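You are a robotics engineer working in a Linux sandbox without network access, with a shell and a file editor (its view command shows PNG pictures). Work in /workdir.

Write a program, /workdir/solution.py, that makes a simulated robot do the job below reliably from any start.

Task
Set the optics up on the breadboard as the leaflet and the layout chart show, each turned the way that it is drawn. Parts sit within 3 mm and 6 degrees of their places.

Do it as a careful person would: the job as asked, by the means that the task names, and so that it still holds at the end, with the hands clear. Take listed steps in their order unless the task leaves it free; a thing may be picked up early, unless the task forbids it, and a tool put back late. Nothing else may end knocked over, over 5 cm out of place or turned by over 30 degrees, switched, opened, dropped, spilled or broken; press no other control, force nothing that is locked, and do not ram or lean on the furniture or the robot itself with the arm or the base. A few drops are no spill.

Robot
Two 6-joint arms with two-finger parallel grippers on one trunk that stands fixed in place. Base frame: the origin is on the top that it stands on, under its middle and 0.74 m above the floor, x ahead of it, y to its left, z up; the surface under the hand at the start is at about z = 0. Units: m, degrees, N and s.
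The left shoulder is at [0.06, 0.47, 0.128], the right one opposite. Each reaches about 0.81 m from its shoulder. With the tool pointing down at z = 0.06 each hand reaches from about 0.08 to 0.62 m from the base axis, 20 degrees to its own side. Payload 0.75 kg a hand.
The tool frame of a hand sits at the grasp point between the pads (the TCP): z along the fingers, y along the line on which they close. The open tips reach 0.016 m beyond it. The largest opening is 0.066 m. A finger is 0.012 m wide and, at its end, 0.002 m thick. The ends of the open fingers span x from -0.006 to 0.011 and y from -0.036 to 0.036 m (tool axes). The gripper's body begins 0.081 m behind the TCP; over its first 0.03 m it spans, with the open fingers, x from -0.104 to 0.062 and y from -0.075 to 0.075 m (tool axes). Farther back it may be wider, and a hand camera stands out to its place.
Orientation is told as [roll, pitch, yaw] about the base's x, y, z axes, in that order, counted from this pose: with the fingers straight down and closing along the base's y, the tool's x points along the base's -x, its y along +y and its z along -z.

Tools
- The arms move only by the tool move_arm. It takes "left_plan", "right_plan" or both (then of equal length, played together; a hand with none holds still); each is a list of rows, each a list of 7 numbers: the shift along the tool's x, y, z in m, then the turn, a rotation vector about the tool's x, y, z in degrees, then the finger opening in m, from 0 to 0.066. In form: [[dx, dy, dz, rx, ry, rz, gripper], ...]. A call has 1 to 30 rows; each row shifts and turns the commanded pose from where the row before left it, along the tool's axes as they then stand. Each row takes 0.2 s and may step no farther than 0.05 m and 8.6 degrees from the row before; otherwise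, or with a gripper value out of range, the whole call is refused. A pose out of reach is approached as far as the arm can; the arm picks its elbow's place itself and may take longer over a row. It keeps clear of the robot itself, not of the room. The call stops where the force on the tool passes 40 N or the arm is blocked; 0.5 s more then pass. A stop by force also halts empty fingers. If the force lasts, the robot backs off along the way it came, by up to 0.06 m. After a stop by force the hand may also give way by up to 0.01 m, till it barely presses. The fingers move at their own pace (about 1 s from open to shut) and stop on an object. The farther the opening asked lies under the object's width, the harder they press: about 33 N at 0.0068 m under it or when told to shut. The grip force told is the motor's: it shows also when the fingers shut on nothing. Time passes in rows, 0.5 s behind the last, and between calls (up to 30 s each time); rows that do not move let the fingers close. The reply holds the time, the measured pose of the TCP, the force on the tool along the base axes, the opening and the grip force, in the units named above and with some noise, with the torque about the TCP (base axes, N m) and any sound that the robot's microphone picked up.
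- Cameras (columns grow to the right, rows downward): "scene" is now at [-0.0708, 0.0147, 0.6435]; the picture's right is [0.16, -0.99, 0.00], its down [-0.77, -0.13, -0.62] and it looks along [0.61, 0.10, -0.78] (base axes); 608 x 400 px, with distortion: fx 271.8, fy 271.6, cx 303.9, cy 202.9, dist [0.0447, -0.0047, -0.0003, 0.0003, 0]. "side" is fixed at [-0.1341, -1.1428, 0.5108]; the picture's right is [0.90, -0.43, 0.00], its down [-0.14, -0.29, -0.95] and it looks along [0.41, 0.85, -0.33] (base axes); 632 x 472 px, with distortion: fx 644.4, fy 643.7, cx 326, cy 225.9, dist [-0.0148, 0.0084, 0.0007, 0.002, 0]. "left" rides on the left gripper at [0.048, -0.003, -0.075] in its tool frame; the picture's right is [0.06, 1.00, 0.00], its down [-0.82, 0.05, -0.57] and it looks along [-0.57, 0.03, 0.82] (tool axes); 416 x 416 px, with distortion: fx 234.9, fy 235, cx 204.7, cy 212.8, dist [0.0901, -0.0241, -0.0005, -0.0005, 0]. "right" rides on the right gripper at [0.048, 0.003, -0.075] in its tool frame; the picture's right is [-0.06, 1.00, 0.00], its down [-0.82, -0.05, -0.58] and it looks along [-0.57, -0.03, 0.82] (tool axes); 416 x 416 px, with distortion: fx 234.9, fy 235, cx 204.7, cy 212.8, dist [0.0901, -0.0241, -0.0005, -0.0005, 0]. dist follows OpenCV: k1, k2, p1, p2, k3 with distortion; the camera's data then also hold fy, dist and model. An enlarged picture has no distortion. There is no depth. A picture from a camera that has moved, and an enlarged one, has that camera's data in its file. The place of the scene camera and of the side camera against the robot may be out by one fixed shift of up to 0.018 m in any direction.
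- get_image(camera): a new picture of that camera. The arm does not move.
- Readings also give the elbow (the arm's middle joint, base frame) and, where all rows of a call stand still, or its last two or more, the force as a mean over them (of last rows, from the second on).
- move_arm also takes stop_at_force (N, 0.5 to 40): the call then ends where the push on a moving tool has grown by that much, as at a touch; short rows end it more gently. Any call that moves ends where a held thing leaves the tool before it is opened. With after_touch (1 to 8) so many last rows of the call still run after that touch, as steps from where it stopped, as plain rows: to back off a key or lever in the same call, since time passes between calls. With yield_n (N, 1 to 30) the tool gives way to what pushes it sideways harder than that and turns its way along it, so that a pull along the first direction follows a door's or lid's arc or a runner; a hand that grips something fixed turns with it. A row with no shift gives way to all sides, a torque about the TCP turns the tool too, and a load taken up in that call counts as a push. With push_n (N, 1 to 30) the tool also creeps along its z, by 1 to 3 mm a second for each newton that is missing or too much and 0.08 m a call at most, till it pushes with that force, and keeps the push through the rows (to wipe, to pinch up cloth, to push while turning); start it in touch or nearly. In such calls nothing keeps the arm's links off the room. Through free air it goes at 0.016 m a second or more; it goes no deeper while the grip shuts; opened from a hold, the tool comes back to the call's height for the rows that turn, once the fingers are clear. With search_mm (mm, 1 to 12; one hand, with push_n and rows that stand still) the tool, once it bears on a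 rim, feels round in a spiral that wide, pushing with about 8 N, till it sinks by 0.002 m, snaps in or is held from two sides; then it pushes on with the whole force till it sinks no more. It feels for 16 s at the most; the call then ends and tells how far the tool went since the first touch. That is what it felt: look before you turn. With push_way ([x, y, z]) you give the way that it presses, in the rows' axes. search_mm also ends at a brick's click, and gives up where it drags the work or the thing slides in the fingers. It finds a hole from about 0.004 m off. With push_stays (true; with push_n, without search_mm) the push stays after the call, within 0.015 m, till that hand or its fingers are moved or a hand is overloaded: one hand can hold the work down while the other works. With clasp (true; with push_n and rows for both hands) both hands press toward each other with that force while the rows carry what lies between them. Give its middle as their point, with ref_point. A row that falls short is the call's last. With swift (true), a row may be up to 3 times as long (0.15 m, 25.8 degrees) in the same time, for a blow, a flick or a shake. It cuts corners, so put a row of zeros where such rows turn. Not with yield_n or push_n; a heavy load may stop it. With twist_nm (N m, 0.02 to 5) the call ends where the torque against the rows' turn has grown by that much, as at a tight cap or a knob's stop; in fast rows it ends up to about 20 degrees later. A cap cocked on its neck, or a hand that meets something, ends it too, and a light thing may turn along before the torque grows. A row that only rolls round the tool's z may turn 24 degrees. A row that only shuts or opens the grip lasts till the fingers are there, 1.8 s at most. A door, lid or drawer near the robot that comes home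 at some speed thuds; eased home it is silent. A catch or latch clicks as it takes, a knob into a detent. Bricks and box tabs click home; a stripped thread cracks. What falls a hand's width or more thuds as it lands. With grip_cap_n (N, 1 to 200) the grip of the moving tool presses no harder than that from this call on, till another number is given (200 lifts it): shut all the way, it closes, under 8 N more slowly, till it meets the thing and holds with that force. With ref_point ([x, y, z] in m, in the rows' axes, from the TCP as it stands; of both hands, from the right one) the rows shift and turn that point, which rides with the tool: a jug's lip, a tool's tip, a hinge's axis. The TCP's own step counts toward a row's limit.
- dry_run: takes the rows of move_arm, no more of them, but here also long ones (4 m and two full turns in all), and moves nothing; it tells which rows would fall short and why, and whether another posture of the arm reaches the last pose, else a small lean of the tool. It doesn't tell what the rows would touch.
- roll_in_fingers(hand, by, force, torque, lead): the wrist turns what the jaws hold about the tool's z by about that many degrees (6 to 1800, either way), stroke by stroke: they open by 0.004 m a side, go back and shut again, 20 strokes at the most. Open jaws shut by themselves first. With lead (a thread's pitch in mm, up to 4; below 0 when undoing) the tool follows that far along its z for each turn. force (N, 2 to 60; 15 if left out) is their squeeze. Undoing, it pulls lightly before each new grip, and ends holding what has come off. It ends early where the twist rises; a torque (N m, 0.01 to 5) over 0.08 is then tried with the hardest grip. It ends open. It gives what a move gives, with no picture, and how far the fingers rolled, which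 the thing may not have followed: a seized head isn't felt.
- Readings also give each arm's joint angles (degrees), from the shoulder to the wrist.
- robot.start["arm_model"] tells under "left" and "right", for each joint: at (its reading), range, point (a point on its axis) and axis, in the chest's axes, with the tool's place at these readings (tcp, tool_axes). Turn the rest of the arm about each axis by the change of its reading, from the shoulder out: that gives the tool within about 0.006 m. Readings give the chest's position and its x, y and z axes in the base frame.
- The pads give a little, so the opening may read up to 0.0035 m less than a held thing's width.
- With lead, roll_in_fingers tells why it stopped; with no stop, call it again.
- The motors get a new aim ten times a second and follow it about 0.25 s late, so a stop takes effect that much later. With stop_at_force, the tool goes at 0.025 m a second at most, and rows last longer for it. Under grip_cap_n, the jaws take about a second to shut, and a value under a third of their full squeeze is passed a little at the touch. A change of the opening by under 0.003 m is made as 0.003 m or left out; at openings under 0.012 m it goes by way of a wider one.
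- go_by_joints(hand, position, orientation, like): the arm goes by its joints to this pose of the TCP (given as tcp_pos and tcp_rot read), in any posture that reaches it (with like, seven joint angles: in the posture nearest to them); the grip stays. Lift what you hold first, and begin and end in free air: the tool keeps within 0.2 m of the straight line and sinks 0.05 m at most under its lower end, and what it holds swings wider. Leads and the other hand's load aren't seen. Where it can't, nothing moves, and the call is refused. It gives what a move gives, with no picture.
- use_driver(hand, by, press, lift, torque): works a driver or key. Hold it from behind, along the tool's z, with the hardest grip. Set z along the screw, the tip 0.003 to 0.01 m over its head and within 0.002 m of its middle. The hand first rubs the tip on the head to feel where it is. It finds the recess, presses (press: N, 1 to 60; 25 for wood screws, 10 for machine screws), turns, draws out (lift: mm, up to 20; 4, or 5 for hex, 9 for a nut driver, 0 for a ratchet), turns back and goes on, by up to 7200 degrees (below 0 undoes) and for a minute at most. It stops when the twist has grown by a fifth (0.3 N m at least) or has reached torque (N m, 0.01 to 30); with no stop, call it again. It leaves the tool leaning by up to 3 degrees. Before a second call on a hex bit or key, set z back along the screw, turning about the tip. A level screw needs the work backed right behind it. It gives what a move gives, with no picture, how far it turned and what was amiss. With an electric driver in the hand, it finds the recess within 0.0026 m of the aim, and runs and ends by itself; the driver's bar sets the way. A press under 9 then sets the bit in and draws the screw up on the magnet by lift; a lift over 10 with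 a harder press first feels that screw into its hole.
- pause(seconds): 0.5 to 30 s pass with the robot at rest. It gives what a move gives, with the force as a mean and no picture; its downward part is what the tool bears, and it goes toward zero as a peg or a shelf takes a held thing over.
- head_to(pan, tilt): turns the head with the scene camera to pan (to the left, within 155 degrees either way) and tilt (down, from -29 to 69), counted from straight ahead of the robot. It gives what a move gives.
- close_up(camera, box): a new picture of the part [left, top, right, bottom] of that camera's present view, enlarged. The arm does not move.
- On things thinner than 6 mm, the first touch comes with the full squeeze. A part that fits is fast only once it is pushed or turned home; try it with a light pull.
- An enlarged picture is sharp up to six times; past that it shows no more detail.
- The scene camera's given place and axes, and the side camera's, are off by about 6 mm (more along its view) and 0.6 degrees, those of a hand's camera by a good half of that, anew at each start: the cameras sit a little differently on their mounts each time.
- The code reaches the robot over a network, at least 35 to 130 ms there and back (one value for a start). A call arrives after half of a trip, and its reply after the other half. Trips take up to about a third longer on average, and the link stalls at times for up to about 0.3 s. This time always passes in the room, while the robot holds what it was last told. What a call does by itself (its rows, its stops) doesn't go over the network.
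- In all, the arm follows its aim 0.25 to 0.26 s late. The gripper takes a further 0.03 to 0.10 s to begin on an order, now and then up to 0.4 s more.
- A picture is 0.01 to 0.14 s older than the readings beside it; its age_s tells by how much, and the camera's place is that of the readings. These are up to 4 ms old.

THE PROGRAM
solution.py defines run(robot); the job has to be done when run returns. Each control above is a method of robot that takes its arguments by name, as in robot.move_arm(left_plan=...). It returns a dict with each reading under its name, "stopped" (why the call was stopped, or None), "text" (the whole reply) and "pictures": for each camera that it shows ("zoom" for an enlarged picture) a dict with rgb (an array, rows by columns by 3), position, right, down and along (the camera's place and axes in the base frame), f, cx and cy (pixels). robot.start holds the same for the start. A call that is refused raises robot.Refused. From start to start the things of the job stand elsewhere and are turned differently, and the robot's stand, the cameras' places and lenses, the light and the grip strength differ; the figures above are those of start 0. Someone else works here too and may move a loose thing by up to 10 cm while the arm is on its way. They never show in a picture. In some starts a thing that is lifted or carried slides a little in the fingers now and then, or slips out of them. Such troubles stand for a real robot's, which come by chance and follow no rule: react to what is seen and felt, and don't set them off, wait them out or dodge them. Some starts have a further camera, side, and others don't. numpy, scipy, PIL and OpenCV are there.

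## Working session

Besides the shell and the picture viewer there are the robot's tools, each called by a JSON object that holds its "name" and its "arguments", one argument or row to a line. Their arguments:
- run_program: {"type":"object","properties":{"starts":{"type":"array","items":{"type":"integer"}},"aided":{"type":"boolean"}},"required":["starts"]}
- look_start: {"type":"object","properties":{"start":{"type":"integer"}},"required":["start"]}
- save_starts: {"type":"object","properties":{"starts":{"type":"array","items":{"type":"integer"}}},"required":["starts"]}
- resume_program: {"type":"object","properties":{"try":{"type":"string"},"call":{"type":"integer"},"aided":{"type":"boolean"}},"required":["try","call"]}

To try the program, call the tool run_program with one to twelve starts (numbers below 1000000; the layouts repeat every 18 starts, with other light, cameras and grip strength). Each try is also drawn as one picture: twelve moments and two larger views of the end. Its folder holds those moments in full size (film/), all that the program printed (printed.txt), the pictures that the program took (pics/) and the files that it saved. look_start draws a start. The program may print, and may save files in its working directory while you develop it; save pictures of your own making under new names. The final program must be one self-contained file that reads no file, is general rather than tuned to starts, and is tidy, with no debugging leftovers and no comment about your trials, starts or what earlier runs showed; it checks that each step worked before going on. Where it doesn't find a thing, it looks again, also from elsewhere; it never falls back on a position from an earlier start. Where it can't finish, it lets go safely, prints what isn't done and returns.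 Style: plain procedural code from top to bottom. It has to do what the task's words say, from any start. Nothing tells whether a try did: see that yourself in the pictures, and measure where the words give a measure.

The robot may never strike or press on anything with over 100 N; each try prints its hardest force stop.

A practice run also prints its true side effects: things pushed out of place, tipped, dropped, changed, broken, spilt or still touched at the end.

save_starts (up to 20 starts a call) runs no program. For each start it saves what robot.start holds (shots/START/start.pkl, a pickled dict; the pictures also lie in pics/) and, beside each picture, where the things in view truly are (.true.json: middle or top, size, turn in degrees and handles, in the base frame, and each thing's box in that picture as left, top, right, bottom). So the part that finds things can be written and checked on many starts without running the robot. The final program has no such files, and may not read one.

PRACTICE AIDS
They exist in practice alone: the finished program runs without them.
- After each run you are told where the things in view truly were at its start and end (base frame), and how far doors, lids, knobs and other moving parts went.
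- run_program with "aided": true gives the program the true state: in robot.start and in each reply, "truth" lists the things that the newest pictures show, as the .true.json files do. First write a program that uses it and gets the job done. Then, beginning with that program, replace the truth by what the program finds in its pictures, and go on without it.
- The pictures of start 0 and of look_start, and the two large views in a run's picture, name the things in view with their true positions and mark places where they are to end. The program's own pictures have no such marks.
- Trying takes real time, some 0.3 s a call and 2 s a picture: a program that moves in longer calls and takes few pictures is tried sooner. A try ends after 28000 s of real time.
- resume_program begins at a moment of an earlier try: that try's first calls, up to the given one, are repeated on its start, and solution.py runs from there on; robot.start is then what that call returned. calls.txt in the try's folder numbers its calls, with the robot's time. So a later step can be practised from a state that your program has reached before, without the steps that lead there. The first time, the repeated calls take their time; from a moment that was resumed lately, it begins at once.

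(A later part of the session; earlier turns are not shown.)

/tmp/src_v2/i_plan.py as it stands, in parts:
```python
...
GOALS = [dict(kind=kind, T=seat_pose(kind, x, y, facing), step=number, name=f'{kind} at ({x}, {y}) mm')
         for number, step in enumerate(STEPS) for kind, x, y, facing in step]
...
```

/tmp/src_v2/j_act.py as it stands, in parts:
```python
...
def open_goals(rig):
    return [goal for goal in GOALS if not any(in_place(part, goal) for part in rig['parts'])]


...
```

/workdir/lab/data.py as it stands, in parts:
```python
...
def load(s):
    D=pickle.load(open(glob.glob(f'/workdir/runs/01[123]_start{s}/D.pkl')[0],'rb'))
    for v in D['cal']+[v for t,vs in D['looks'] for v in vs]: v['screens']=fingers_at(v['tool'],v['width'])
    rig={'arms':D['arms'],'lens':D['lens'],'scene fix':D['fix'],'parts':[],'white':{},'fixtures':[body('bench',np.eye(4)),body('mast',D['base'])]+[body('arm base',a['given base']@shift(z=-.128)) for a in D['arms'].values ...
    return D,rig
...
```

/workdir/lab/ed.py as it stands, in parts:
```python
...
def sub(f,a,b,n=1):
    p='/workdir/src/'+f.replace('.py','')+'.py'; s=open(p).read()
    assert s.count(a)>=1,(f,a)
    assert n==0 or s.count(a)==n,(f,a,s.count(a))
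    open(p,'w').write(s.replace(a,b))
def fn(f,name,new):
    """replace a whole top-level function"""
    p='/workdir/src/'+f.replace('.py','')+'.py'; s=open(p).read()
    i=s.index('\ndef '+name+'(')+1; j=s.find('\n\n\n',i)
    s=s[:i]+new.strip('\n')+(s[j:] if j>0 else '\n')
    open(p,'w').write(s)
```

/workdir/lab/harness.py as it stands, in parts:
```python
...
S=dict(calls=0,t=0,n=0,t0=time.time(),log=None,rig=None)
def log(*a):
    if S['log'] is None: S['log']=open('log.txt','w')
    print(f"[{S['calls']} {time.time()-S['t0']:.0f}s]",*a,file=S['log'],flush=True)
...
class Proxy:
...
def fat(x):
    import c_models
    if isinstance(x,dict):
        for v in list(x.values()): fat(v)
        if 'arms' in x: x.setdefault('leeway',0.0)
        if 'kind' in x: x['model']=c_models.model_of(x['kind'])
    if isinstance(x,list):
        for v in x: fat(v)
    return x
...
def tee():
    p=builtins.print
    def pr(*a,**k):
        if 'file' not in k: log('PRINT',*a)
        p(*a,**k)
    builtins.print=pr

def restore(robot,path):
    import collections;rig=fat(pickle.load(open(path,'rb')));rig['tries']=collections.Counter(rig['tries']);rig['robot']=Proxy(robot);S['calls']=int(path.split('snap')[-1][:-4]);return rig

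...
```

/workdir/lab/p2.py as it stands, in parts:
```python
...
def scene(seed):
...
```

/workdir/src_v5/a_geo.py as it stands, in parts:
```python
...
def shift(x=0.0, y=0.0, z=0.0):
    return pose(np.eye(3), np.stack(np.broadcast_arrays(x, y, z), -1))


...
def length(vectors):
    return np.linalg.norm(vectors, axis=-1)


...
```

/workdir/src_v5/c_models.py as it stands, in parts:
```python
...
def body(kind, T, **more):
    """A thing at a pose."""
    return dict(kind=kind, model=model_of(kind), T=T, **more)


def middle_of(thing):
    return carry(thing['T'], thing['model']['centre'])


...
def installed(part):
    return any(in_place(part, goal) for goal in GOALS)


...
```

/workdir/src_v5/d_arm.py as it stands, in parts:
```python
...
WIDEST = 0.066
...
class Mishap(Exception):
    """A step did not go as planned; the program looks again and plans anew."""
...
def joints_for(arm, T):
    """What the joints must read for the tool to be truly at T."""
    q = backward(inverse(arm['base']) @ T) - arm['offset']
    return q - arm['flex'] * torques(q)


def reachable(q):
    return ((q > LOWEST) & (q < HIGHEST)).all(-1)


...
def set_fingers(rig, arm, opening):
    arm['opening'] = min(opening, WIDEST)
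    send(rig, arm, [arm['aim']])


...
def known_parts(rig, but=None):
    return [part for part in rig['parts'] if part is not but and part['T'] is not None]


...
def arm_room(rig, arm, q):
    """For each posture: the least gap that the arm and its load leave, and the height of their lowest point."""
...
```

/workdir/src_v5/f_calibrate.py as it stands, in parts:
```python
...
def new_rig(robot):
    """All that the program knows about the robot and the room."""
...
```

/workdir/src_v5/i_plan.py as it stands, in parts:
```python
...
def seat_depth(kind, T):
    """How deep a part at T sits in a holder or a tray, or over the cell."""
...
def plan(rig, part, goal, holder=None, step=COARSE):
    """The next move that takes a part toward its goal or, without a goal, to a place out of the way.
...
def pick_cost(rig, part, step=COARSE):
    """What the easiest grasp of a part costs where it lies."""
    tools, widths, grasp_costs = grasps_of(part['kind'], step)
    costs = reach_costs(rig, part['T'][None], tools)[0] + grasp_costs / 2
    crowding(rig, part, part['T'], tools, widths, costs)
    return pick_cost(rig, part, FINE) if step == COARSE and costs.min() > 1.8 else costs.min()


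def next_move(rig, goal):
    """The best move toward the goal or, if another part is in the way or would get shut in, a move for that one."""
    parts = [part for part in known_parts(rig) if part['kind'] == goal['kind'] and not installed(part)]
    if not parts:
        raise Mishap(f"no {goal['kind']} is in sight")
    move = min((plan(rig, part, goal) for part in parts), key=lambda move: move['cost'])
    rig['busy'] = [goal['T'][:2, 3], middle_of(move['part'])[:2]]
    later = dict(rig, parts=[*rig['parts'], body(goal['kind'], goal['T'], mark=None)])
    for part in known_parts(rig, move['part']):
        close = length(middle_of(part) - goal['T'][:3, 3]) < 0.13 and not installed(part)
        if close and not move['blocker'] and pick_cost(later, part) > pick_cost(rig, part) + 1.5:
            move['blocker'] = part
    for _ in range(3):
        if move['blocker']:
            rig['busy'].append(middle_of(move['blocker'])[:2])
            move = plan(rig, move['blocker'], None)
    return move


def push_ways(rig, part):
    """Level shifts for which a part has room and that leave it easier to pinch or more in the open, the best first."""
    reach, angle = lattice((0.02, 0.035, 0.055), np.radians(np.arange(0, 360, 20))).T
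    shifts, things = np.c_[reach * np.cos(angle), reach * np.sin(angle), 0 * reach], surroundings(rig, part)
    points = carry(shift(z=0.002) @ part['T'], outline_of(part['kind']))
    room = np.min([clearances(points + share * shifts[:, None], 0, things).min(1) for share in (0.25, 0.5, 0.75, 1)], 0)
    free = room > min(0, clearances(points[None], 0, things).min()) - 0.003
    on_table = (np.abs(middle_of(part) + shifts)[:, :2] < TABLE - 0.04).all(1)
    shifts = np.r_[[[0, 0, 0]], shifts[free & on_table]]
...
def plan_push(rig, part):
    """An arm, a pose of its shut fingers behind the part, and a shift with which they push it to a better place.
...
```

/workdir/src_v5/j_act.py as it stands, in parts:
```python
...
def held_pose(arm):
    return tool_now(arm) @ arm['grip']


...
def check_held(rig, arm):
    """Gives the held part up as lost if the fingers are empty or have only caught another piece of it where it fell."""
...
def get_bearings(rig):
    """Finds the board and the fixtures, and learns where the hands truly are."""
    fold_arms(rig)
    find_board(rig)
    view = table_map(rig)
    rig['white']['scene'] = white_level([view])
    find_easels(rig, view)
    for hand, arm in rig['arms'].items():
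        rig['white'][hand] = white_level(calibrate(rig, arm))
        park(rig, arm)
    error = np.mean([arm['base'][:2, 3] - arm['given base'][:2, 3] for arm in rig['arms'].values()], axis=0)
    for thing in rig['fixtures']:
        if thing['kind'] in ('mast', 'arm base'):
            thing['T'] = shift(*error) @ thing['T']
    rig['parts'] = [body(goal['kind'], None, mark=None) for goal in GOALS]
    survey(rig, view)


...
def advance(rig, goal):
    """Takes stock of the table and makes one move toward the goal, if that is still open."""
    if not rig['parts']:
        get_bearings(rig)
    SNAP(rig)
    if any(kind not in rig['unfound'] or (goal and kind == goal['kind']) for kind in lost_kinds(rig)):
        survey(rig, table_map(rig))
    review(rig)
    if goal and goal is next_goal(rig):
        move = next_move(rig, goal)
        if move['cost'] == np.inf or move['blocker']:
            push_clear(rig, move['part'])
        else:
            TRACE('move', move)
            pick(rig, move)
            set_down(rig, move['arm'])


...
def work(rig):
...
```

View /workdir/runs/055_start520/film.png

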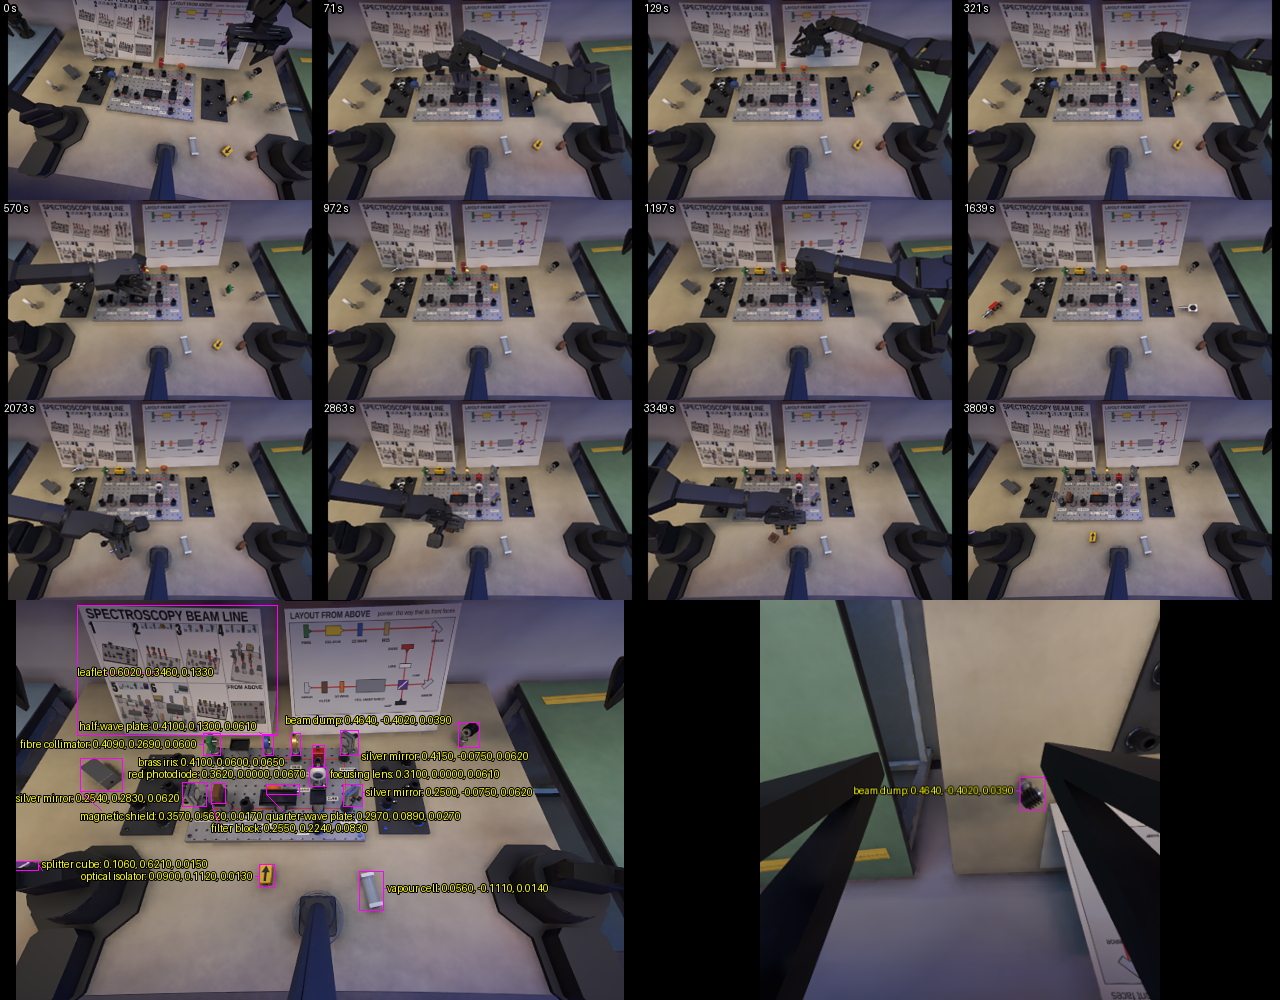

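```bash
cd /workdir/lab; export OMP_NUM_THREADS=1 OPENBLAS_NUM_THREADS=1; ls ../runs/055_start520 | grep snap | sed 's/snap//;s/.pkl//' | sort -n | awk '$1>1650 && $1<1850' | tr '\n' ' '; cat > u1.py <<'E'
from harness import *
import harness,builtins
builtins.TRACE=lambda *a:None
from j_act import *
import i_plan,time
i_plan.robot_agrees=lambda *a:True
rig=fat(pickle.load(open('/workdir/runs/055_start520/snap1742.pkl','rb')))
q=[p for p in rig['parts'] if p['kind']=='quarter-wave plate'][0]
print(q['T'].round(3))
g=[g for g in GOALS if g['kind']==q['kind']][0]
t=time.time();m=plan(rig,q,g);print(m['cost'],m['blocker'] and m['blocker']['kind'],time.time()-t)
t=time.time();w=push_ways(rig,q);print(w*1e3,time.time()-t)
try:
    t=time.time();a,tool,step=plan_push(rig,q);print(a['hand'],tool.round(3),step,time.time()-t)
except Mishap as e: print(e)
E
python u1.py; python - <<'E'
import json,glob
for f in glob.glob('/workdir/shots/511/pics/*scene.true.json'):
    for t in json.load(open(f))['things']:
        if 'filter' in t['name'] or 'cell' in t['name']: print(t)
E
python - <<'E'
import cv2,glob,numpy as np
d='/workdir/runs/055_start520/dbg/'
fs=sorted(glob.glob(d+'1742*.jpg'))+sorted(f for f in glob.glob(d+'*look.jpg') if 2486<=int(f.split('/')[-1][:4])<=2523)
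print(fs);ims=[cv2.imread(f) for f in fs];h=max(i.shape[0] for i in ims)
cv2.imwrite('/tmp/m.png',np.hstack([np.pad(i,((0,h-i.shape[0]),(0,0),(0,0))) for i in ims]))
E
```

```text
1684 1705 1777 1819 1842 {'name': 'vapour cell', 'centre': [0.128, -0.278, 0.014], 'size': [0.07, 0.028, 0.028], 'yaw': -31.0, 'tilt': 0, 'foot_top_z': [0.0, 0.028], 'box': [406, 226, 433, 260]}
{'name': 'filter block', 'centre': [0.42, -0.37, 0.018], 'size': [0.036, 0.016, 0.036], 'yaw': -41.0, 'tilt': 0, 'foot_top_z': [0.0, 0.036], 'box': [424, 136, 441, 153]}
['/workdir/runs/055_start520/dbg/1742_exam.jpg', '/workdir/runs/055_start520/dbg/2489_look.jpg', '/workdir/runs/055_start520/dbg/2493_look.jpg', '/workdir/runs/055_start520/dbg/2520_look.jpg']Traceback (most recent call last):
  File "/workdir/lab/u1.py", line 7, in <module>
    rig=fat(pickle.load(open('/workdir/runs/055_start520/snap1742.pkl','rb')))
                        ~~~~^^^^^^^^^^^^^^^^^^^^^^^^^^^^^^^^^^^^^^^^^^^^^^^^
FileNotFoundError: [Errno 2] No such file or directory: '/workdir/runs/055_start520/snap1742.pkl'
```

View /tmp/m.png

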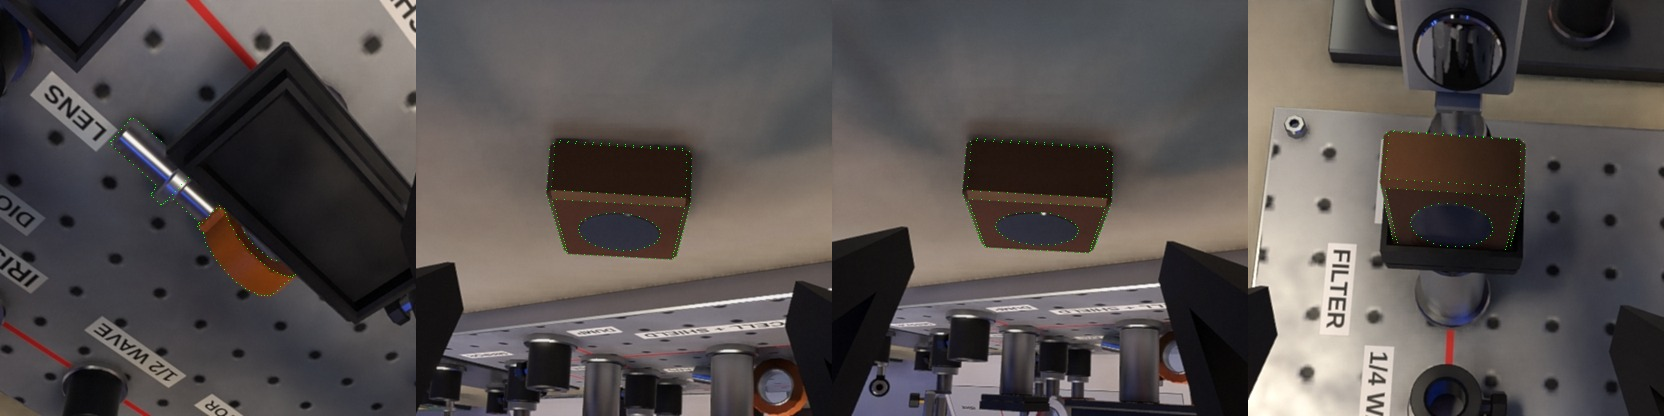

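```bash
cd /workdir/lab; export OMP_NUM_THREADS=1 OPENBLAS_NUM_THREADS=1; sed -i 's/snap1742/snap1819/' u1.py; python u1.py
```

```text
[[ 1.  -0.  -0.1 -0. ]
 [ 0.1  0.2  1.  -0.1]
 [ 0.  -1.   0.2  0. ]
 [ 0.   0.   0.   1. ]]
34.48978418111801 isolator 9.989566326141357
[[ 35.    0.    0. ]
 [ 32.9  12.    0. ]
 [ 32.9 -12.    0. ]
 [ 26.8  22.5   0. ]
 [ 26.8 -22.5   0. ]
 [ 42.1  35.4   0. ]
 [ 20.    0.    0. ]
 [ 18.8  -6.8   0. ]
 [ 18.8   6.8   0. ]
 [ 27.5  47.6   0. ]
 [ 15.3  12.9   0. ]
 [ 15.3 -12.9   0. ]
 [ 51.7  18.8   0. ]
 [ 55.    0.    0. ]
 [ 17.5  30.3   0. ]
 [ 17.5 -30.3   0. ]
 [ 51.7 -18.8   0. ]
 [ 42.1 -35.4   0. ]
 [ 10.  -17.3   0. ]
 [ 10.   17.3   0. ]
 [  9.6  54.2   0. ]
 [  3.5 -19.7   0. ]
 [  6.1  34.5   0. ]
 [ 27.5 -47.6   0. ]
 [ -3.5 -19.7   0. ]
 [ -9.6  54.2   0. ]
 [  6.1 -34.5   0. ]
 [ -6.1  34.5   0. ]] 19.15871572494507
left [[ 0.7  0.6 -0.4 -0. ]
 [ 0.5 -0.8 -0.3  0. ]
 [-0.5  0.  -0.9  0. ]
 [ 0.   0.   0.   1. ]] [ 0. -0.  0.] 32.54721689224243
```

```bash
cd /workdir; grep -E "DROP|PRINT|push|MOVE" runs/055_start505/log.txt | cut -c1-150; echo; grep -l "push " runs/*/log.txt | while read f; do echo $f $(grep -c "\] push " $f); done; echo; grep -hE "MOVE (isolator|iris|half|fibre|lens|photo)" runs/0[34]*/log.txt | grep -E "from \[ ?(99|100)\.[0-9] +(99|100|29|30|169|170|-39|-40)\.[0-9]? +(19|20|69|70)" | grep -v "to \[100" | head
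```

```text
[158 179s] MOVE iris right cost 7.4 w37 tilt 5>5 from [ -43.  -315.5   20.8] up-0.09 to [-201.3  -47.7   12.8] up-0.09
[191 216s] MOVE iris right cost 4.0 w37 tilt 46>50 from [-201.   -47.9   12.6] up-0.10 to [100. -40.  20.] up1.00
[206 225s] DROP iris at (100, -40) mm [104.6 -41.3 106.2]
[208 225s] PRINT Setback: the iris has slipped out of the fingers.
[248 290s] MOVE iris right cost 7.2 w37 tilt 10>10 from [-17.2  -8.6  26.4] up-0.09 to [-201.3  -47.7   12.8] up-0.09
[282 325s] MOVE iris right cost 3.9 w37 tilt 46>50 from [-200.3  -48.4   12.8] up-0.10 to [100. -40.  20.] up1.00
[325 349s] MOVE half-wave plate left cost 4.3 w37 tilt 46>46 from [  7.7 342.    8. ] up1.00 to [100.  30.  20.] up1.00
[339 356s] DROP half-wave plate at (100, 30) mm [100.8  27.7 125.4]
[341 357s] PRINT Setback: the half-wave plate has slipped out of the fingers.
[387 385s] PRINT Setback: the lens is not where it was.
[440 466s] MOVE half-wave plate right cost 8.2 w37 tilt 8>5 from [-44.4 -68.1  24.7] up-0.04 to [ -29.8 -465.    12.8] up-0.09
[474 500s] MOVE half-wave plate right cost 3.9 w37 tilt 45>50 from [ -49.9 -539.3   13.1] up-0.09 to [100.  30.  20.] up1.00
[519 521s] MOVE isolator right cost 4.6 w26 tilt 1>0 from [ 132.6 -383.5    0.5] up1.00 to [-210.   40.    0.] up1.00
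[552 539s] MOVE isolator left cost 2.6 w26 tilt 30>30 from [-210.8   38.1   -0.1] up1.00 to [100.  100.   69.6] up1.00
[566 547s] DROP isolator at (100, 100) mm [-183.4   35.8  174.1]
[568 547s] PRINT Setback: the isolator has slipped out of the fingers.
[605 567s] MOVE isolator left cost 2.6 w26 tilt 32>30 from [-182.4   35.7   -0.9] up1.00 to [100.  100.   69.6] up1.00
[650 622s] MOVE lens left cost 11.8 w37 tilt 29>29 from [146.   44.8  12.1] up-0.09 to [-199.5  240.    12.8] up-0.09
[685 658s] MOVE fibre collimator right cost 4.3 w34 tilt 15>15 from [-179.8 -138.6   -1.6] up1.00 to [-55.  75.  20.] up1.00
[725 682s] MOVE fibre collimator left cost 2.1 w34 tilt 15>15 from [-54.5  74.5  19.9] up1.00 to [100. 170.  20.] up1.00
[739 688s] DROP fibre collimator at (100, 170) mm [102.2 168.3  87.6]
[741 689s] PRINT Setback: the fibre collimator has slipped out of the fingers.
[778 709s] MOVE fibre collimator left cost 2.2 w34 tilt 15>15 from [100.2 169.7  20.3] up1.00 to [100. 170.  20.] up1.00
[822 730s] MOVE lens left cost 5.7 w37 tilt 49>45 from [-200.4  241.6   12.7] up-0.07 to [-112. -100.   20.] up1.00
[867 754s] MOVE lens right cost 2.0 w37 tilt 0>0 from [-112.   -99.5   20.5] up1.00 to [   0. -100.   20.] up1.00
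[881 760s] DROP lens at (0, -100) mm [  0.2 -99.3 110.1]
[883 761s] PRINT Setback: the lens has slipped out of the fingers.
[923 822s] MOVE lens right cost 7.5 w37 tilt 5>5 from [  48.9 -200.9   26.4] up-0.09 to [-199.5 -120.    12.8] up-0.09
[956 857s] MOVE lens right cost 3.5 w37 tilt 48>45 from [-198.1 -121.3   12.5] up-0.05 to [   0. -100.   20.] up1.00
[1000 879s] MOVE photodiode left cost 4.2 w30 tilt 0>0 from [-154.5  433.7   -1.5] up1.00 to [-55.  75.  20.] up1.00
[1042 900s] MOVE photodiode right cost 2.1 w30 tilt 15>15 from [-54.3  74.4  19.9] up1.00 to [  52. -100.   20.] up1.00
[1057 907s] DROP photodiode at (52, -100) mm [ 49.8 -93.3 142.8]
[1059 907s] PRINT Setback: the photodiode has slipped out of the fingers.
[1099 938s] MOVE photodiode right cost 6.4 w30 tilt 15>15 from [  35.7 -102.1   24.8] up-0.00 to [-180.2 -523.2   12. ] up0.00
[1134 968s] MOVE photodiode right cost 3.0 w30 tilt 45>45 from [-178.3 -523.    12.2] up-0.00 to [  52. -100.   20.] up1.00
[1176 1008s] MOVE mirror right cost 6.5 w38 tilt 39>60 from [149.2 -71.   28.5] up-0.16 to [ 100. -170.   20.] up1.00
[1190 1019s] DROP mirror at (100, -170) mm [162.4 -71.5 206.2]
[1192 1020s] PRINT Setback: the mirror has slipped out of the fingers.
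[1232 1096s] MOVE mirror left cost 7.8 w38 tilt 30>60 from [-169.5  341.4   11.6] up-0.01 to [-55.  75.  20.] up1.00
[1267 1162s] MOVE mirror left cost 5.9 w38 tilt 54>45 from [-198.6  242.6   13.9] up-0.15 to [-112. -100.   20.] up1.00
[1311 1222s] MOVE mirror right cost 2.1 w38 tilt 0>0 from [-112.  -100.    20.8] up1.00 to [ 100. -170.   20.] up1.00
[1352 1266s] MOVE mirror left cost 9.8 w40 tilt 18>9 from [ 20.8 228.   12.4] up-0.06 to [-198.1  239.8   14.5] up-0.15
[1385 1293s] MOVE mirror left cost 6.1 w38 tilt 54>45 from [-198.5  240.8   14. ] up-0.16 to [-112. -100.   20.] up1.00
[1430 1321s] MOVE mirror right cost 2.2 w38 tilt 0>0 from [-112.2  -99.2   21.1] up1.00 to [ -55. -170.   20.] up1.00
[1444 1331s] DROP mirror at (-55, -170) mm [ -68.5 -143.   135.2]
[1446 1332s] PRINT Setback: the mirror has slipped out of the fingers.
[1498 1394s] PRINT Setback: the quarter-wave plate is not where it was.
[1537 1425s] MOVE mirror right cost 8.7 w38 tilt 48>60 from [-106.1 -297.5   27.5] up-0.31 to [ -55. -170.   20.] up1.00
[1570 1455s] MOVE mirror right cost 5.9 w38 tilt 55>45 from [-203.1  -52.1   15. ] up-0.17 to [ -55. -170.   20.] up1.00
[1617 1492s] MOVE mirror right cost 2.1 w38 tilt 0>0 from [ -54.5 -170.1   20.4] up1.00 to [ -55. -170.   20.] up1.00
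[1658 1531s] MOVE quarter-wave plate right cost 7.4 w37 tilt 11>10 from [-207.2 -150.6   12.5] up-0.07 to [-199.5 -120.    12.8] up-0.09
[1691 1573s] MOVE quarter-wave plate right cost 4.3 w37 tilt 46>50 from [-198.3 -121.5   13.1] up-0.10 to [-55.  75.  20.] up1.00
[1706 1583s] DROP quarter-wave plate at (-55, 75) mm [-56.   77.3 124. ]
[1708 1584s] PRINT Setback: the quarter-wave plate has slipped out of the fingers.
[1748 1616s] MOVE quarter-wave plate left cost 7.1 w37 tilt 5>5 from [-50.7 100.5  25.4] up-0.07 to [-199.5  240.    12.8] up-0.09
[1783 1645s] MOVE quarter-wave plate left cost 3.7 w37 tilt 50>45 from [-200.7  241.8   12.2] up-0.08 to [-55.  75.  20.] up1.00
[1829 1667s] MOVE filter right cost 4.7 w16 tilt 15>15 from [-195.2 -302.5    0.1] up1.00 to [-210.   40.    0.] up1.00
[1861 1684s] MOVE filter left cost 2.0 w36 tilt 0>0 from [-209.   39.   -0.] up1.00 to [-55.  125.   64.8] up1.00
[1876 1692s] DROP filter at (-55, 125) mm [-55.  125.8 128. ]
[1878 1693s] PRINT Setback: the filter has slipped out of the fingers.
[1915 1715s] MOVE filter left cost 4.3 w36 tilt 10>10 from [-53.7 100.   12.5] up1.00 to [-55.  125.   64.8] up1.00
[1962 1758s] MOVE mirror right cost 9.0 w38 tilt 7>21 from [107.8 -99.   34.1] up-0.39 to [-231.1    3.8   14.5] up-0.15
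[2002 1805s] MOVE mirror left cost 4.6 w38 tilt 39>60 from [-232.1    1.5   14.8] up-0.16 to [-55. 175.  20.] up1.00
[2016 1814s] DROP mirror at (-55, 175) mm [-53.2 170.3 156.5]
[2018 1815s] PRINT Setback: the mirror has slipped out of the fingers.
[2058 1869s] MOVE mirror left cost 4.2 w38 tilt 49>50 from [  0.7 432.5  14.9] up-0.16 to [-55. 175.  20.] up1.00
[2104 1893s] MOVE vapour cell right cost 2.2 w25 tilt 0>0 from [-192.9 -243.8    2.2] up1.00 to [-55.   -8.   68.7] up1.00
[2118 1900s] DROP vapour cell at (-55, -8) mm [-56.2  -8.2 116.1]
[2120 1901s] PRINT Setback: the vapour cell has slipped out of the fingers.
[2157 1920s] MOVE vapour cell right cost 2.7 w25 tilt 0>0 from [33.4 -1.8 13.1] up1.00 to [-55.   -8.   68.7] up1.00
[2198 1941s] MOVE beam dump right cost 2.0 w31 tilt 0>0 from [-157.8  -38.4   -1.4] up1.00 to [-112. -100.   20.] up1.00
[2212 1949s] DROP beam dump at (-112, -100) mm [-111.8  -99.9  130.2]
[2214 1949s] PRINT Setback: the beam dump has slipped out of the fingers.
[2259 1982s] MOVE splitter cube right cost 2.1 w30 tilt 12>15 from [-184.5  124.5   -0.4] up1.00 to [ -55.  -100.    67.7] up1.00
[2274 1990s] DROP splitter cube at (-55, -100) mm [-188.3   97.6  170.9]
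[2276 1991s] PRINT Setback: the splitter cube has slipped out of the fingers.
[2313 2017s] MOVE splitter cube right cost 3.9 w30 tilt 40>40 from [-85.3 -25.5  13.3] up1.00 to [ -55.  -100.    67.7] up1.00
[2356 2042s] MOVE shield left cost 2.4 w41 tilt 30>30 from [166.8 409.9   0.8] up1.00 to [-55.   -8.   67.8] up1.00
[2371 2049s] DROP shield at (-55, -8) mm [ 85.4 156.3 160. ]
[2373 2050s] PRINT Setback: the shield has slipped out of the fingers.
[2413 2086s] MOVE shield left cost 10.2 w41 tilt 1>0 from [  1.7 197.9  46.1] up-1.00 to [-240.   180.    32.6] up-1.00
[2446 2116s] MOVE shield right cost 7.0 w41 tilt 45>45 from [-239.4  181.6   31.4] up-1.00 to [-254.1 -201.8   41.4] up0.00
[2486 2141s] MOVE shield right cost 3.1 w41 tilt 45>45 from [-254.3 -204.2   40.7] up0.00 to [-55.   -8.   67.8] up1.00
[2529 2163s] PRINT All parts are set up as the chart shows.

runs/024_start2/log.txt 1
runs/026_start2/log.txt 3
runs/047_start420/log.txt 2
```

```bash
cd /workdir/lab; export OMP_NUM_THREADS=1 OPENBLAS_NUM_THREADS=1
python - <<'E'
from ed import *
fn('i_plan','next_move','''
def next_move(rig, goal):
    """The best move toward the goal or, if another part is in the way or would get shut in, a move for that one.

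    A part that is set up comes off again only if pushes have not freed the part that it hems in.
    """
    parts = [part for part in known_parts(rig) if part['kind'] == goal['kind'] and not installed(part)]
    if not parts:
        raise Mishap(f"no {goal['kind']} is in sight")
    move = min((plan(rig, part, goal) for part in parts), key=lambda move: move['cost'])
    rig['busy'] = [goal['T'][:2, 3], middle_of(move['part'])[:2]]
    later = dict(rig, parts=[*rig['parts'], body(goal['kind'], goal['T'], mark=None)])
    for part in known_parts(rig, move['part']):
        at_risk = (part['hemmed in'] or length(middle_of(part) - goal['T'][:3, 3]) < 0.13) and not installed(part)
        if at_risk and not move['blocker'] and pick_cost(later, part) > pick_cost(rig, part) + 1.5:
            move['blocker'] = part
    for _ in range(3):
        part, blocker = move['part'], move['blocker']
        if blocker and installed(blocker):
            part['hemmed in'] += 1
            if part['hemmed in'] <= 3 and not seat_depth(part['kind'], part['T']):
                break
        if blocker:
            rig['busy'].append(middle_of(blocker)[:2])
            move = plan(rig, blocker, None)
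    return move
''')
sub('j_act',"""[body(goal['kind'], None, mark=None) for goal in GOALS]""","""[{**body(goal['kind'], None), 'mark': None, 'hemmed in': 0} for goal in GOALS]""")
E
sed -i "s/        if 'kind' in x: x\['model'\]/        if 'mark' in x: x.setdefault('hemmed in',0)\n        if 'kind' in x: x['model']/" harness.py; grep -n "hemmed" harness.py
cat > /workdir/solution.py <<'F'
import sys; sys.path.insert(0,'/workdir/lab')
from harness import *
from j_act import *
import j_act
def run(robot):
    tee();rig=restore(robot,'/workdir/runs/055_start520/snap1819.pkl')
    adv=j_act.advance
    def advance(rig,goal):
        if goal['kind'] in('filter','vapour cell','beam dump') and not any(g['kind']=='quarter-wave plate' for g in open_goals(rig)): raise SystemError
        adv(rig,goal)
    j_act.advance=advance
    try: work(rig)
    except SystemError: print('STOP')
    log('END',round(time.time()-S['t0']))
F
cp /workdir/solution.py stop_at_quarter.py
```

```text
36:        if 'mark' in x: x.setdefault('hemmed in',0)
```

{"name": "resume_program", "arguments": {
  "try": "055_start520",
  "call": 1819
}}

```text
start 520: the program ran to its end; ended at 3018 s after 288 calls; force stops 0; side effects: wj iris was dropped, not set down; wj diode was dropped, not set down; wj collimator was dropped, not set down; wj isolator was dropped, not set down; wj half was dropped, not set down; wj mirror1 was dropped, not set down; picture: runs/056_start520/film.png
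truly, at the start (base frame, m): fibre collimator middle [0.311, -0.337, 0.039], turned -1.0 degrees; half-wave plate middle [0.34, 0.317, 0.041], turned 105.0 degrees; brass iris middle [0.279, -0.274, 0.045], turned 170.0 degrees; silver mirror middle [0.369, 0.407, 0.024], turned 109.0 degrees; silver mirror middle [0.294, -0.478, 0.019], turned 21.0 degrees; silver mirror middle [0.484, 0.459, 0.019], turned 47.0 degrees; quarter-wave plate middle [0.433, -0.025, 0.053], turned 89.0 degrees; focusing lens middle [0.241, 0.587, 0.041], turned -124.0 degrees; red photodiode middle [0.444, 0.08, 0.059], turned 2.0 degrees; beam dump middle [0.464, -0.402, 0.039], turned -142.0 degrees; optical isolator middle [0.058, -0.245, 0.013], turned 137.0 degrees; splitter cube middle [0.11, 0.621, 0.015], turned -93.0 degrees; vapour cell middle [0.056, -0.111, 0.014], turned 11.0 degrees; magnetic shield middle [0.357, 0.562, 0.017], turned 54.0 degrees; filter block middle [0.055, -0.338, 0.018], turned -43.0 degrees; layout chart middle [0.608, -0.133, 0.133], turned -88.0 degrees
truly, at the end (base frame, m): fibre collimator middle [0.409, 0.269, 0.06], turned 0.0 degrees; half-wave plate middle [0.41, 0.13, 0.061], turned 0.0 degrees; brass iris middle [0.41, 0.06, 0.065], turned 3.0 degrees; silver mirror middle [0.255, 0.283, 0.062], turned 0.0 degrees; silver mirror middle [0.25, -0.075, 0.062], turned 135.0 degrees; silver mirror middle [0.415, -0.075, 0.062], turned -135.0 degrees; quarter-wave plate middle [0.255, 0.174, 0.061], turned -179.0 degrees; focusing lens middle [0.31, 0.0, 0.061], turned 89.0 degrees; red photodiode middle [0.362, 0.0, 0.067], turned -90.0 degrees; beam dump middle [0.464, -0.402, 0.039], turned -142.0 degrees; optical isolator middle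 [0.41, 0.2, 0.083], turned -90.0 degrees; splitter cube middle [0.11, 0.621, 0.015], turned -93.0 degrees; vapour cell middle [0.056, -0.111, 0.014], turned 11.0 degrees; magnetic shield middle [0.357, 0.562, 0.017], turned 54.0 degrees; filter block middle [0.255, 0.224, 0.083], turned 0.0 degrees; leaflet middle [0.602, 0.346, 0.133], turned -90.0 degrees
STOP
```

View /workdir/runs/055_start505/film.png

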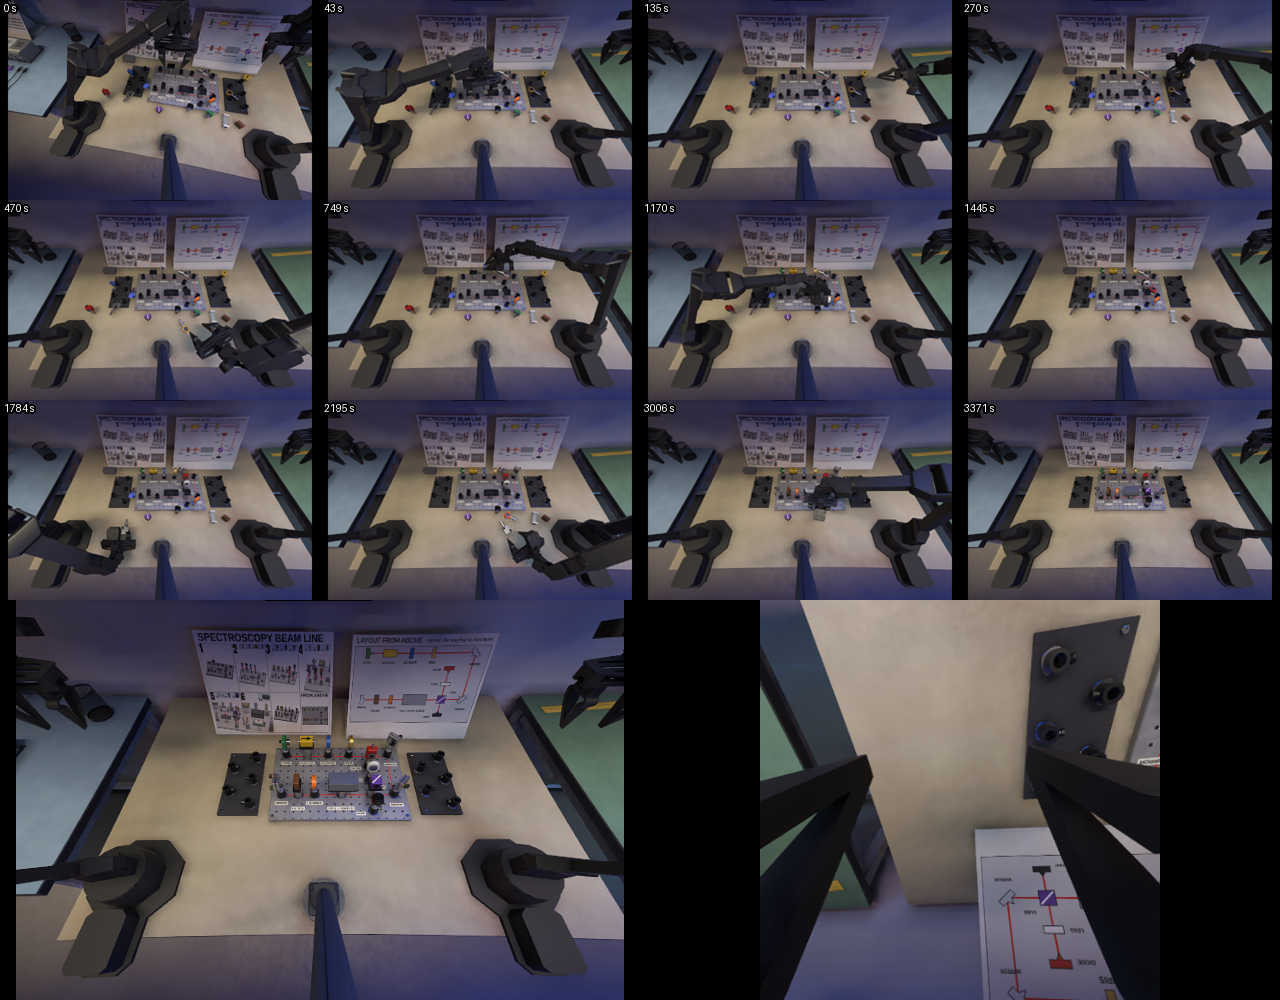

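```bash
cd /workdir; cp lab/solution_v5.py solution.py; grep -E "DROP|PRINT|exam |push|MOVE|CARRY|placed|TEXT" runs/056_start520/log.txt | cut -c1-160
```

```text
[1824 679s] push quarter-wave plate left [  4.2 -23.6   0. ]
[1840 694s] exam quarter-wave plate share 0.66 score 124 [ -8.1 -30.5  26.9   2.    0.2   0. ]
[1858 707s] MOVE quarter-wave plate left cost 4.2 w37 tilt 34>45 from [ -2.7 -69.9  18.6] up0.21 to [-44.  340.   15.2] up1.00
[1871 714s] CARRY quarter-wave plate left cost 2.4 w36 tilt 34>45 from [ -3.4 -70.   18.7] up0.20 to [-44.  340.   15.2] up1.00
[1898 727s] placed [-0.4 -0.   0.8  0.5 -0.2  0.5]
[1909 733s] MOVE filter right cost 5.4 w16 tilt 30>30 from [-254.3 -438.3   -0.3] up1.00 to [-220.   10.    0.] up1.00
[1922 742s] CARRY filter right cost 4.2 w15 tilt 29>29 from [-254.6 -439.2   -0.1] up1.00 to [-220.   10.    0.] up1.00
[1936 751s] placed [-0.   0.7 -0.   0.  -0.  -0.1]
[1943 756s] MOVE filter left cost 2.0 w36 tilt 0>0 from [-219.7    9.4   -0. ] up1.00 to [-55.  125.   64.8] up1.00
[1956 762s] CARRY filter left cost 2.0 w35 tilt 0>0 from [-220.2   10.     0.1] up1.00 to [-55.  125.   64.8] up1.00
[1980 774s] placed [-0.7 -1.1 -1.5  0.2  0.5  0. ]
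[1985 831s] MOVE mirror left cost 7.7 w40 tilt 9>9 from [ 19.5 294.2  23.2] up-0.16 to [-116.2  521.1   14.5] up-0.15
[1999 880s] CARRY mirror left cost 7.0 w39 tilt 9>9 from [ 19.  293.8  22.3] up-0.15 to [-116.2  521.1   14.5] up-0.15
[2013 896s] placed [-0.2 -0.8  1.8  0.8  0.3 -1.1]
[2020 901s] MOVE mirror left cost 4.0 w38 tilt 44>55 from [-115.   519.5   14.4] up-0.16 to [-55. 175.  20.] up1.00
[2036 908s] CARRY mirror left cost 3.4 w37 tilt 44>55 from [-115.   519.7   14.8] up-0.16 to [-55. 175.  20.] up1.00
[2064 924s] placed [ 0.2  0.5  0.3 -0.   0.1 -0.2]
[2069 926s] MOVE quarter-wave plate left cost 2.0 w37 tilt 0>0 from [-44.4 340.   16. ] up1.00 to [-55.  75.  20.] up1.00
[2082 931s] CARRY quarter-wave plate left cost 2.0 w36 tilt 1>1 from [-44.3 340.6  15.8] up1.00 to [-55.  75.  20.] up1.00
[2107 944s] placed [ 1.2  1.1 -0.6  0.3 -0.1  0.8]
[2107 944s] PRINT STOP
```

```bash
cd /workdir; sed "s/^    adv=j_act.advance/    [p for p in rig['parts'] if p['kind']=='quarter-wave plate'][0]['hemmed in']=3;rig['tries'].clear()\n    adv=j_act.advance/" lab/stop_at_quarter.py > solution.py; cat solution.py
```

```text
import sys; sys.path.insert(0,'/workdir/lab')
from harness import *
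from j_act import *
import j_act
def run(robot):
    tee();rig=restore(robot,'/workdir/runs/055_start520/snap1819.pkl')
    [p for p in rig['parts'] if p['kind']=='quarter-wave plate'][0]['hemmed in']=3;rig['tries'].clear()
    adv=j_act.advance
    def advance(rig,goal):
        if goal['kind'] in('filter','vapour cell','beam dump') and not any(g['kind']=='quarter-wave plate' for g in open_goals(rig)): raise SystemError
        adv(rig,goal)
    j_act.advance=advance
    try: work(rig)
    except SystemError: print('STOP')
    log('END',round(time.time()-S['t0']))
```

{"name": "resume_program", "arguments": {
  "try": "055_start520",
  "call": 1819
}}

```text
start 520: the program ran to its end; ended at 2897 s after 213 calls; force stops 0; side effects: wj iris was dropped, not set down; wj diode was dropped, not set down; wj collimator was dropped, not set down; wj isolator was dropped, not set down; wj half was dropped, not set down; wj mirror1 was dropped, not set down; picture: runs/057_start520/film.png
truly, at the start (base frame, m): fibre collimator middle [0.311, -0.337, 0.039], turned -1.0 degrees; half-wave plate middle [0.34, 0.317, 0.041], turned 105.0 degrees; brass iris middle [0.279, -0.274, 0.045], turned 170.0 degrees; silver mirror middle [0.369, 0.407, 0.024], turned 109.0 degrees; silver mirror middle [0.294, -0.478, 0.019], turned 21.0 degrees; silver mirror middle [0.484, 0.459, 0.019], turned 47.0 degrees; quarter-wave plate middle [0.433, -0.025, 0.053], turned 89.0 degrees; focusing lens middle [0.241, 0.587, 0.041], turned -124.0 degrees; red photodiode middle [0.444, 0.08, 0.059], turned 2.0 degrees; beam dump middle [0.464, -0.402, 0.039], turned -142.0 degrees; optical isolator middle [0.058, -0.245, 0.013], turned 137.0 degrees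; splitter cube middle [0.11, 0.621, 0.015], turned -93.0 degrees; vapour cell middle [0.056, -0.111, 0.014], turned 11.0 degrees; magnetic shield middle [0.357, 0.562, 0.017], turned 54.0 degrees; filter block middle [0.055, -0.338, 0.018], turned -43.0 degrees; layout chart middle [0.608, -0.133, 0.133], turned -88.0 degrees
truly, at the end (base frame, m): fibre collimator middle [0.409, 0.269, 0.06], turned 0.0 degrees; half-wave plate middle [0.41, 0.13, 0.061], turned 0.0 degrees; brass iris middle [0.41, 0.06, 0.065], turned 3.0 degrees; silver mirror middle [0.369, 0.407, 0.024], turned 109.0 degrees; silver mirror middle [0.25, -0.075, 0.062], turned 135.0 degrees; silver mirror middle [0.415, -0.075, 0.062], turned -135.0 degrees; quarter-wave plate middle [0.255, 0.174, 0.061], turned -1.0 degrees; focusing lens middle [0.31, 0.0, 0.061], turned 89.0 degrees; red photodiode middle [0.362, 0.0, 0.067], turned -90.0 degrees; beam dump middle [0.464, -0.402, 0.039], turned -142.0 degrees; optical isolator middle [0.41, 0.2, 0.083], turned -90.0 degrees; splitter cube middle [0.11, 0.621, 0.015], turned -93.0 degrees; vapour cell middle [0.056, -0.111, 0.014], turned 11.0 degrees; magnetic shield middle [0.357, 0.562, 0.017], turned 54.0 degrees; filter block middle [0.055, -0.338, 0.018], turned -43.0 degrees; leaflet middle [0.602, 0.346, 0.133], turned -90.0 degrees
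Setback: the left arm stopped in row 6 (left hand): the held thing left the tool; the commanded pose is now the measured one.
Setback: the quarter-wave plate has slipped out of the fingers.
STOP
```

```bash
cd /workdir; cp lab/solution_v5.py solution.py; grep -E "DROP|PRINT|exam |push|MOVE|CARRY|placed|TEXT" runs/057_start520/log.txt | cut -c1-160
```

```text
[1824 16s] MOVE isolator left cost 2.0 w26 tilt 0>0 from [100.4  99.9  69.5] up1.00 to [-220.   10.    0.] up1.00
[1837 26s] CARRY isolator left cost 2.0 w25 tilt 0>0 from [100.3  99.9  70.4] up1.00 to [-220.   10.    0.] up1.00
[1850 33s] placed [ 0.5  1.   0.3 -0.  -0.  -0.3]
[1857 40s] MOVE quarter-wave plate left cost 4.5 w37 tilt 35>47 from [ -8.8 -50.1  18.3] up0.21 to [-88.  270.   15.2] up1.00
[1875 48s] TEXT move_arm stopped in row 6 (left hand): the held thing left the tool; the commanded pose is now the measured one stopped in row 6 (left hand): th
[1875 48s] PRINT Setback: the left arm stopped in row 6 (left hand): the held thing left the tool; the commanded pose is now the measured one.
[1876 49s] PRINT Setback: the quarter-wave plate has slipped out of the fingers.
[1910 70s] exam quarter-wave plate share 0.74 score 155 [ -4.  -24.1  22.7   2.   -0.1 100.9]
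[1917 79s] MOVE isolator left cost 2.0 w26 tilt 0>0 from [-219.5   11.     0.3] up1.00 to [100.  100.   69.6] up1.00
[1930 85s] CARRY isolator left cost 2.1 w25 tilt 0>0 from [-220.    10.8    0.4] up1.00 to [100.  100.   69.6] up1.00
[1954 99s] placed [ 0.1  0.8 -0.7 -0.3 -0.1  0. ]
[1959 241s] MOVE quarter-wave plate left cost 8.1 w37 tilt 13>14 from [-16.7 -62.5  26. ] up-0.08 to [-199.5   50.    12.8] up-0.09
[1972 270s] CARRY quarter-wave plate left cost 6.8 w36 tilt 13>14 from [-16.9 -62.5  25.4] up-0.09 to [-199.5   50.    12.8] up-0.09
[1986 284s] placed [ 0.9  0.4 -0.3 -0.3 -0.4  2.6]
[1994 289s] MOVE quarter-wave plate left cost 4.0 w37 tilt 45>50 from [-199.2   49.6   11.9] up-0.08 to [-55.  75.  20.] up1.00
[2007 295s] CARRY quarter-wave plate left cost 2.9 w37 tilt 44>50 from [-199.    49.1   12.8] up-0.08 to [-55.  75.  20.] up1.00
[2032 309s] placed [ 0.7  0.4 -0.  -0.1  0.1 -1. ]
[2032 309s] PRINT STOP
```

```bash
cd /workdir; cat > lab/dropper3.py <<'F'
import sys; sys.path.insert(0,'/workdir/lab')
from harness import *
from j_act import *
import j_act,os
def run(robot):
    tee();rig=new_rig(Proxy(robot));S['limit']=3600
    rnd=np.random.default_rng(int(os.getcwd().split('start')[-1]));done=Counter();real=j_act.travel
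    def trav(rig,arm,goal,bound_for=None):
        g=arm.get('goal')
        if arm['held'] and g and g['step']>=2 and bound_for is not None and done[g['name']]<(2 if g['step']>2 else 1) and length((bound_for@arm['grip'])[:2,3]-g['T'][:2,3])<.005:
            done[g['name']]+=1
            for _ in range(20):
                over=shift(rnd.uniform(-.06,.14),rnd.uniform(-.06,.06),0)@shift(z=0.16-g['T'][2,3])@bound_for
                q=joints_for(arm,over)
                if reachable(q) and arm_room(rig,arm,q[None])[0][0]>.02:
                    real(rig,arm,q)
                    log('DROP',g['name'],held_pose(arm)[:3,3]*1e3)
                    part=arm['held'];arm['held']=None
                    set_fingers(rig,arm,min(WIDEST,arm['width']+0.012));set_fingers(rig,arm,0);arm['held']=part
                    check_held(rig,arm);break
        return real(rig,arm,goal,bound_for)
    j_act.travel=trav
    try: work(rig)
    except SystemError: print('WATCHDOG')
    log('END',round(time.time()-S['t0']))
F
cp lab/dropper3.py solution.py
```

```text
(no output)
```

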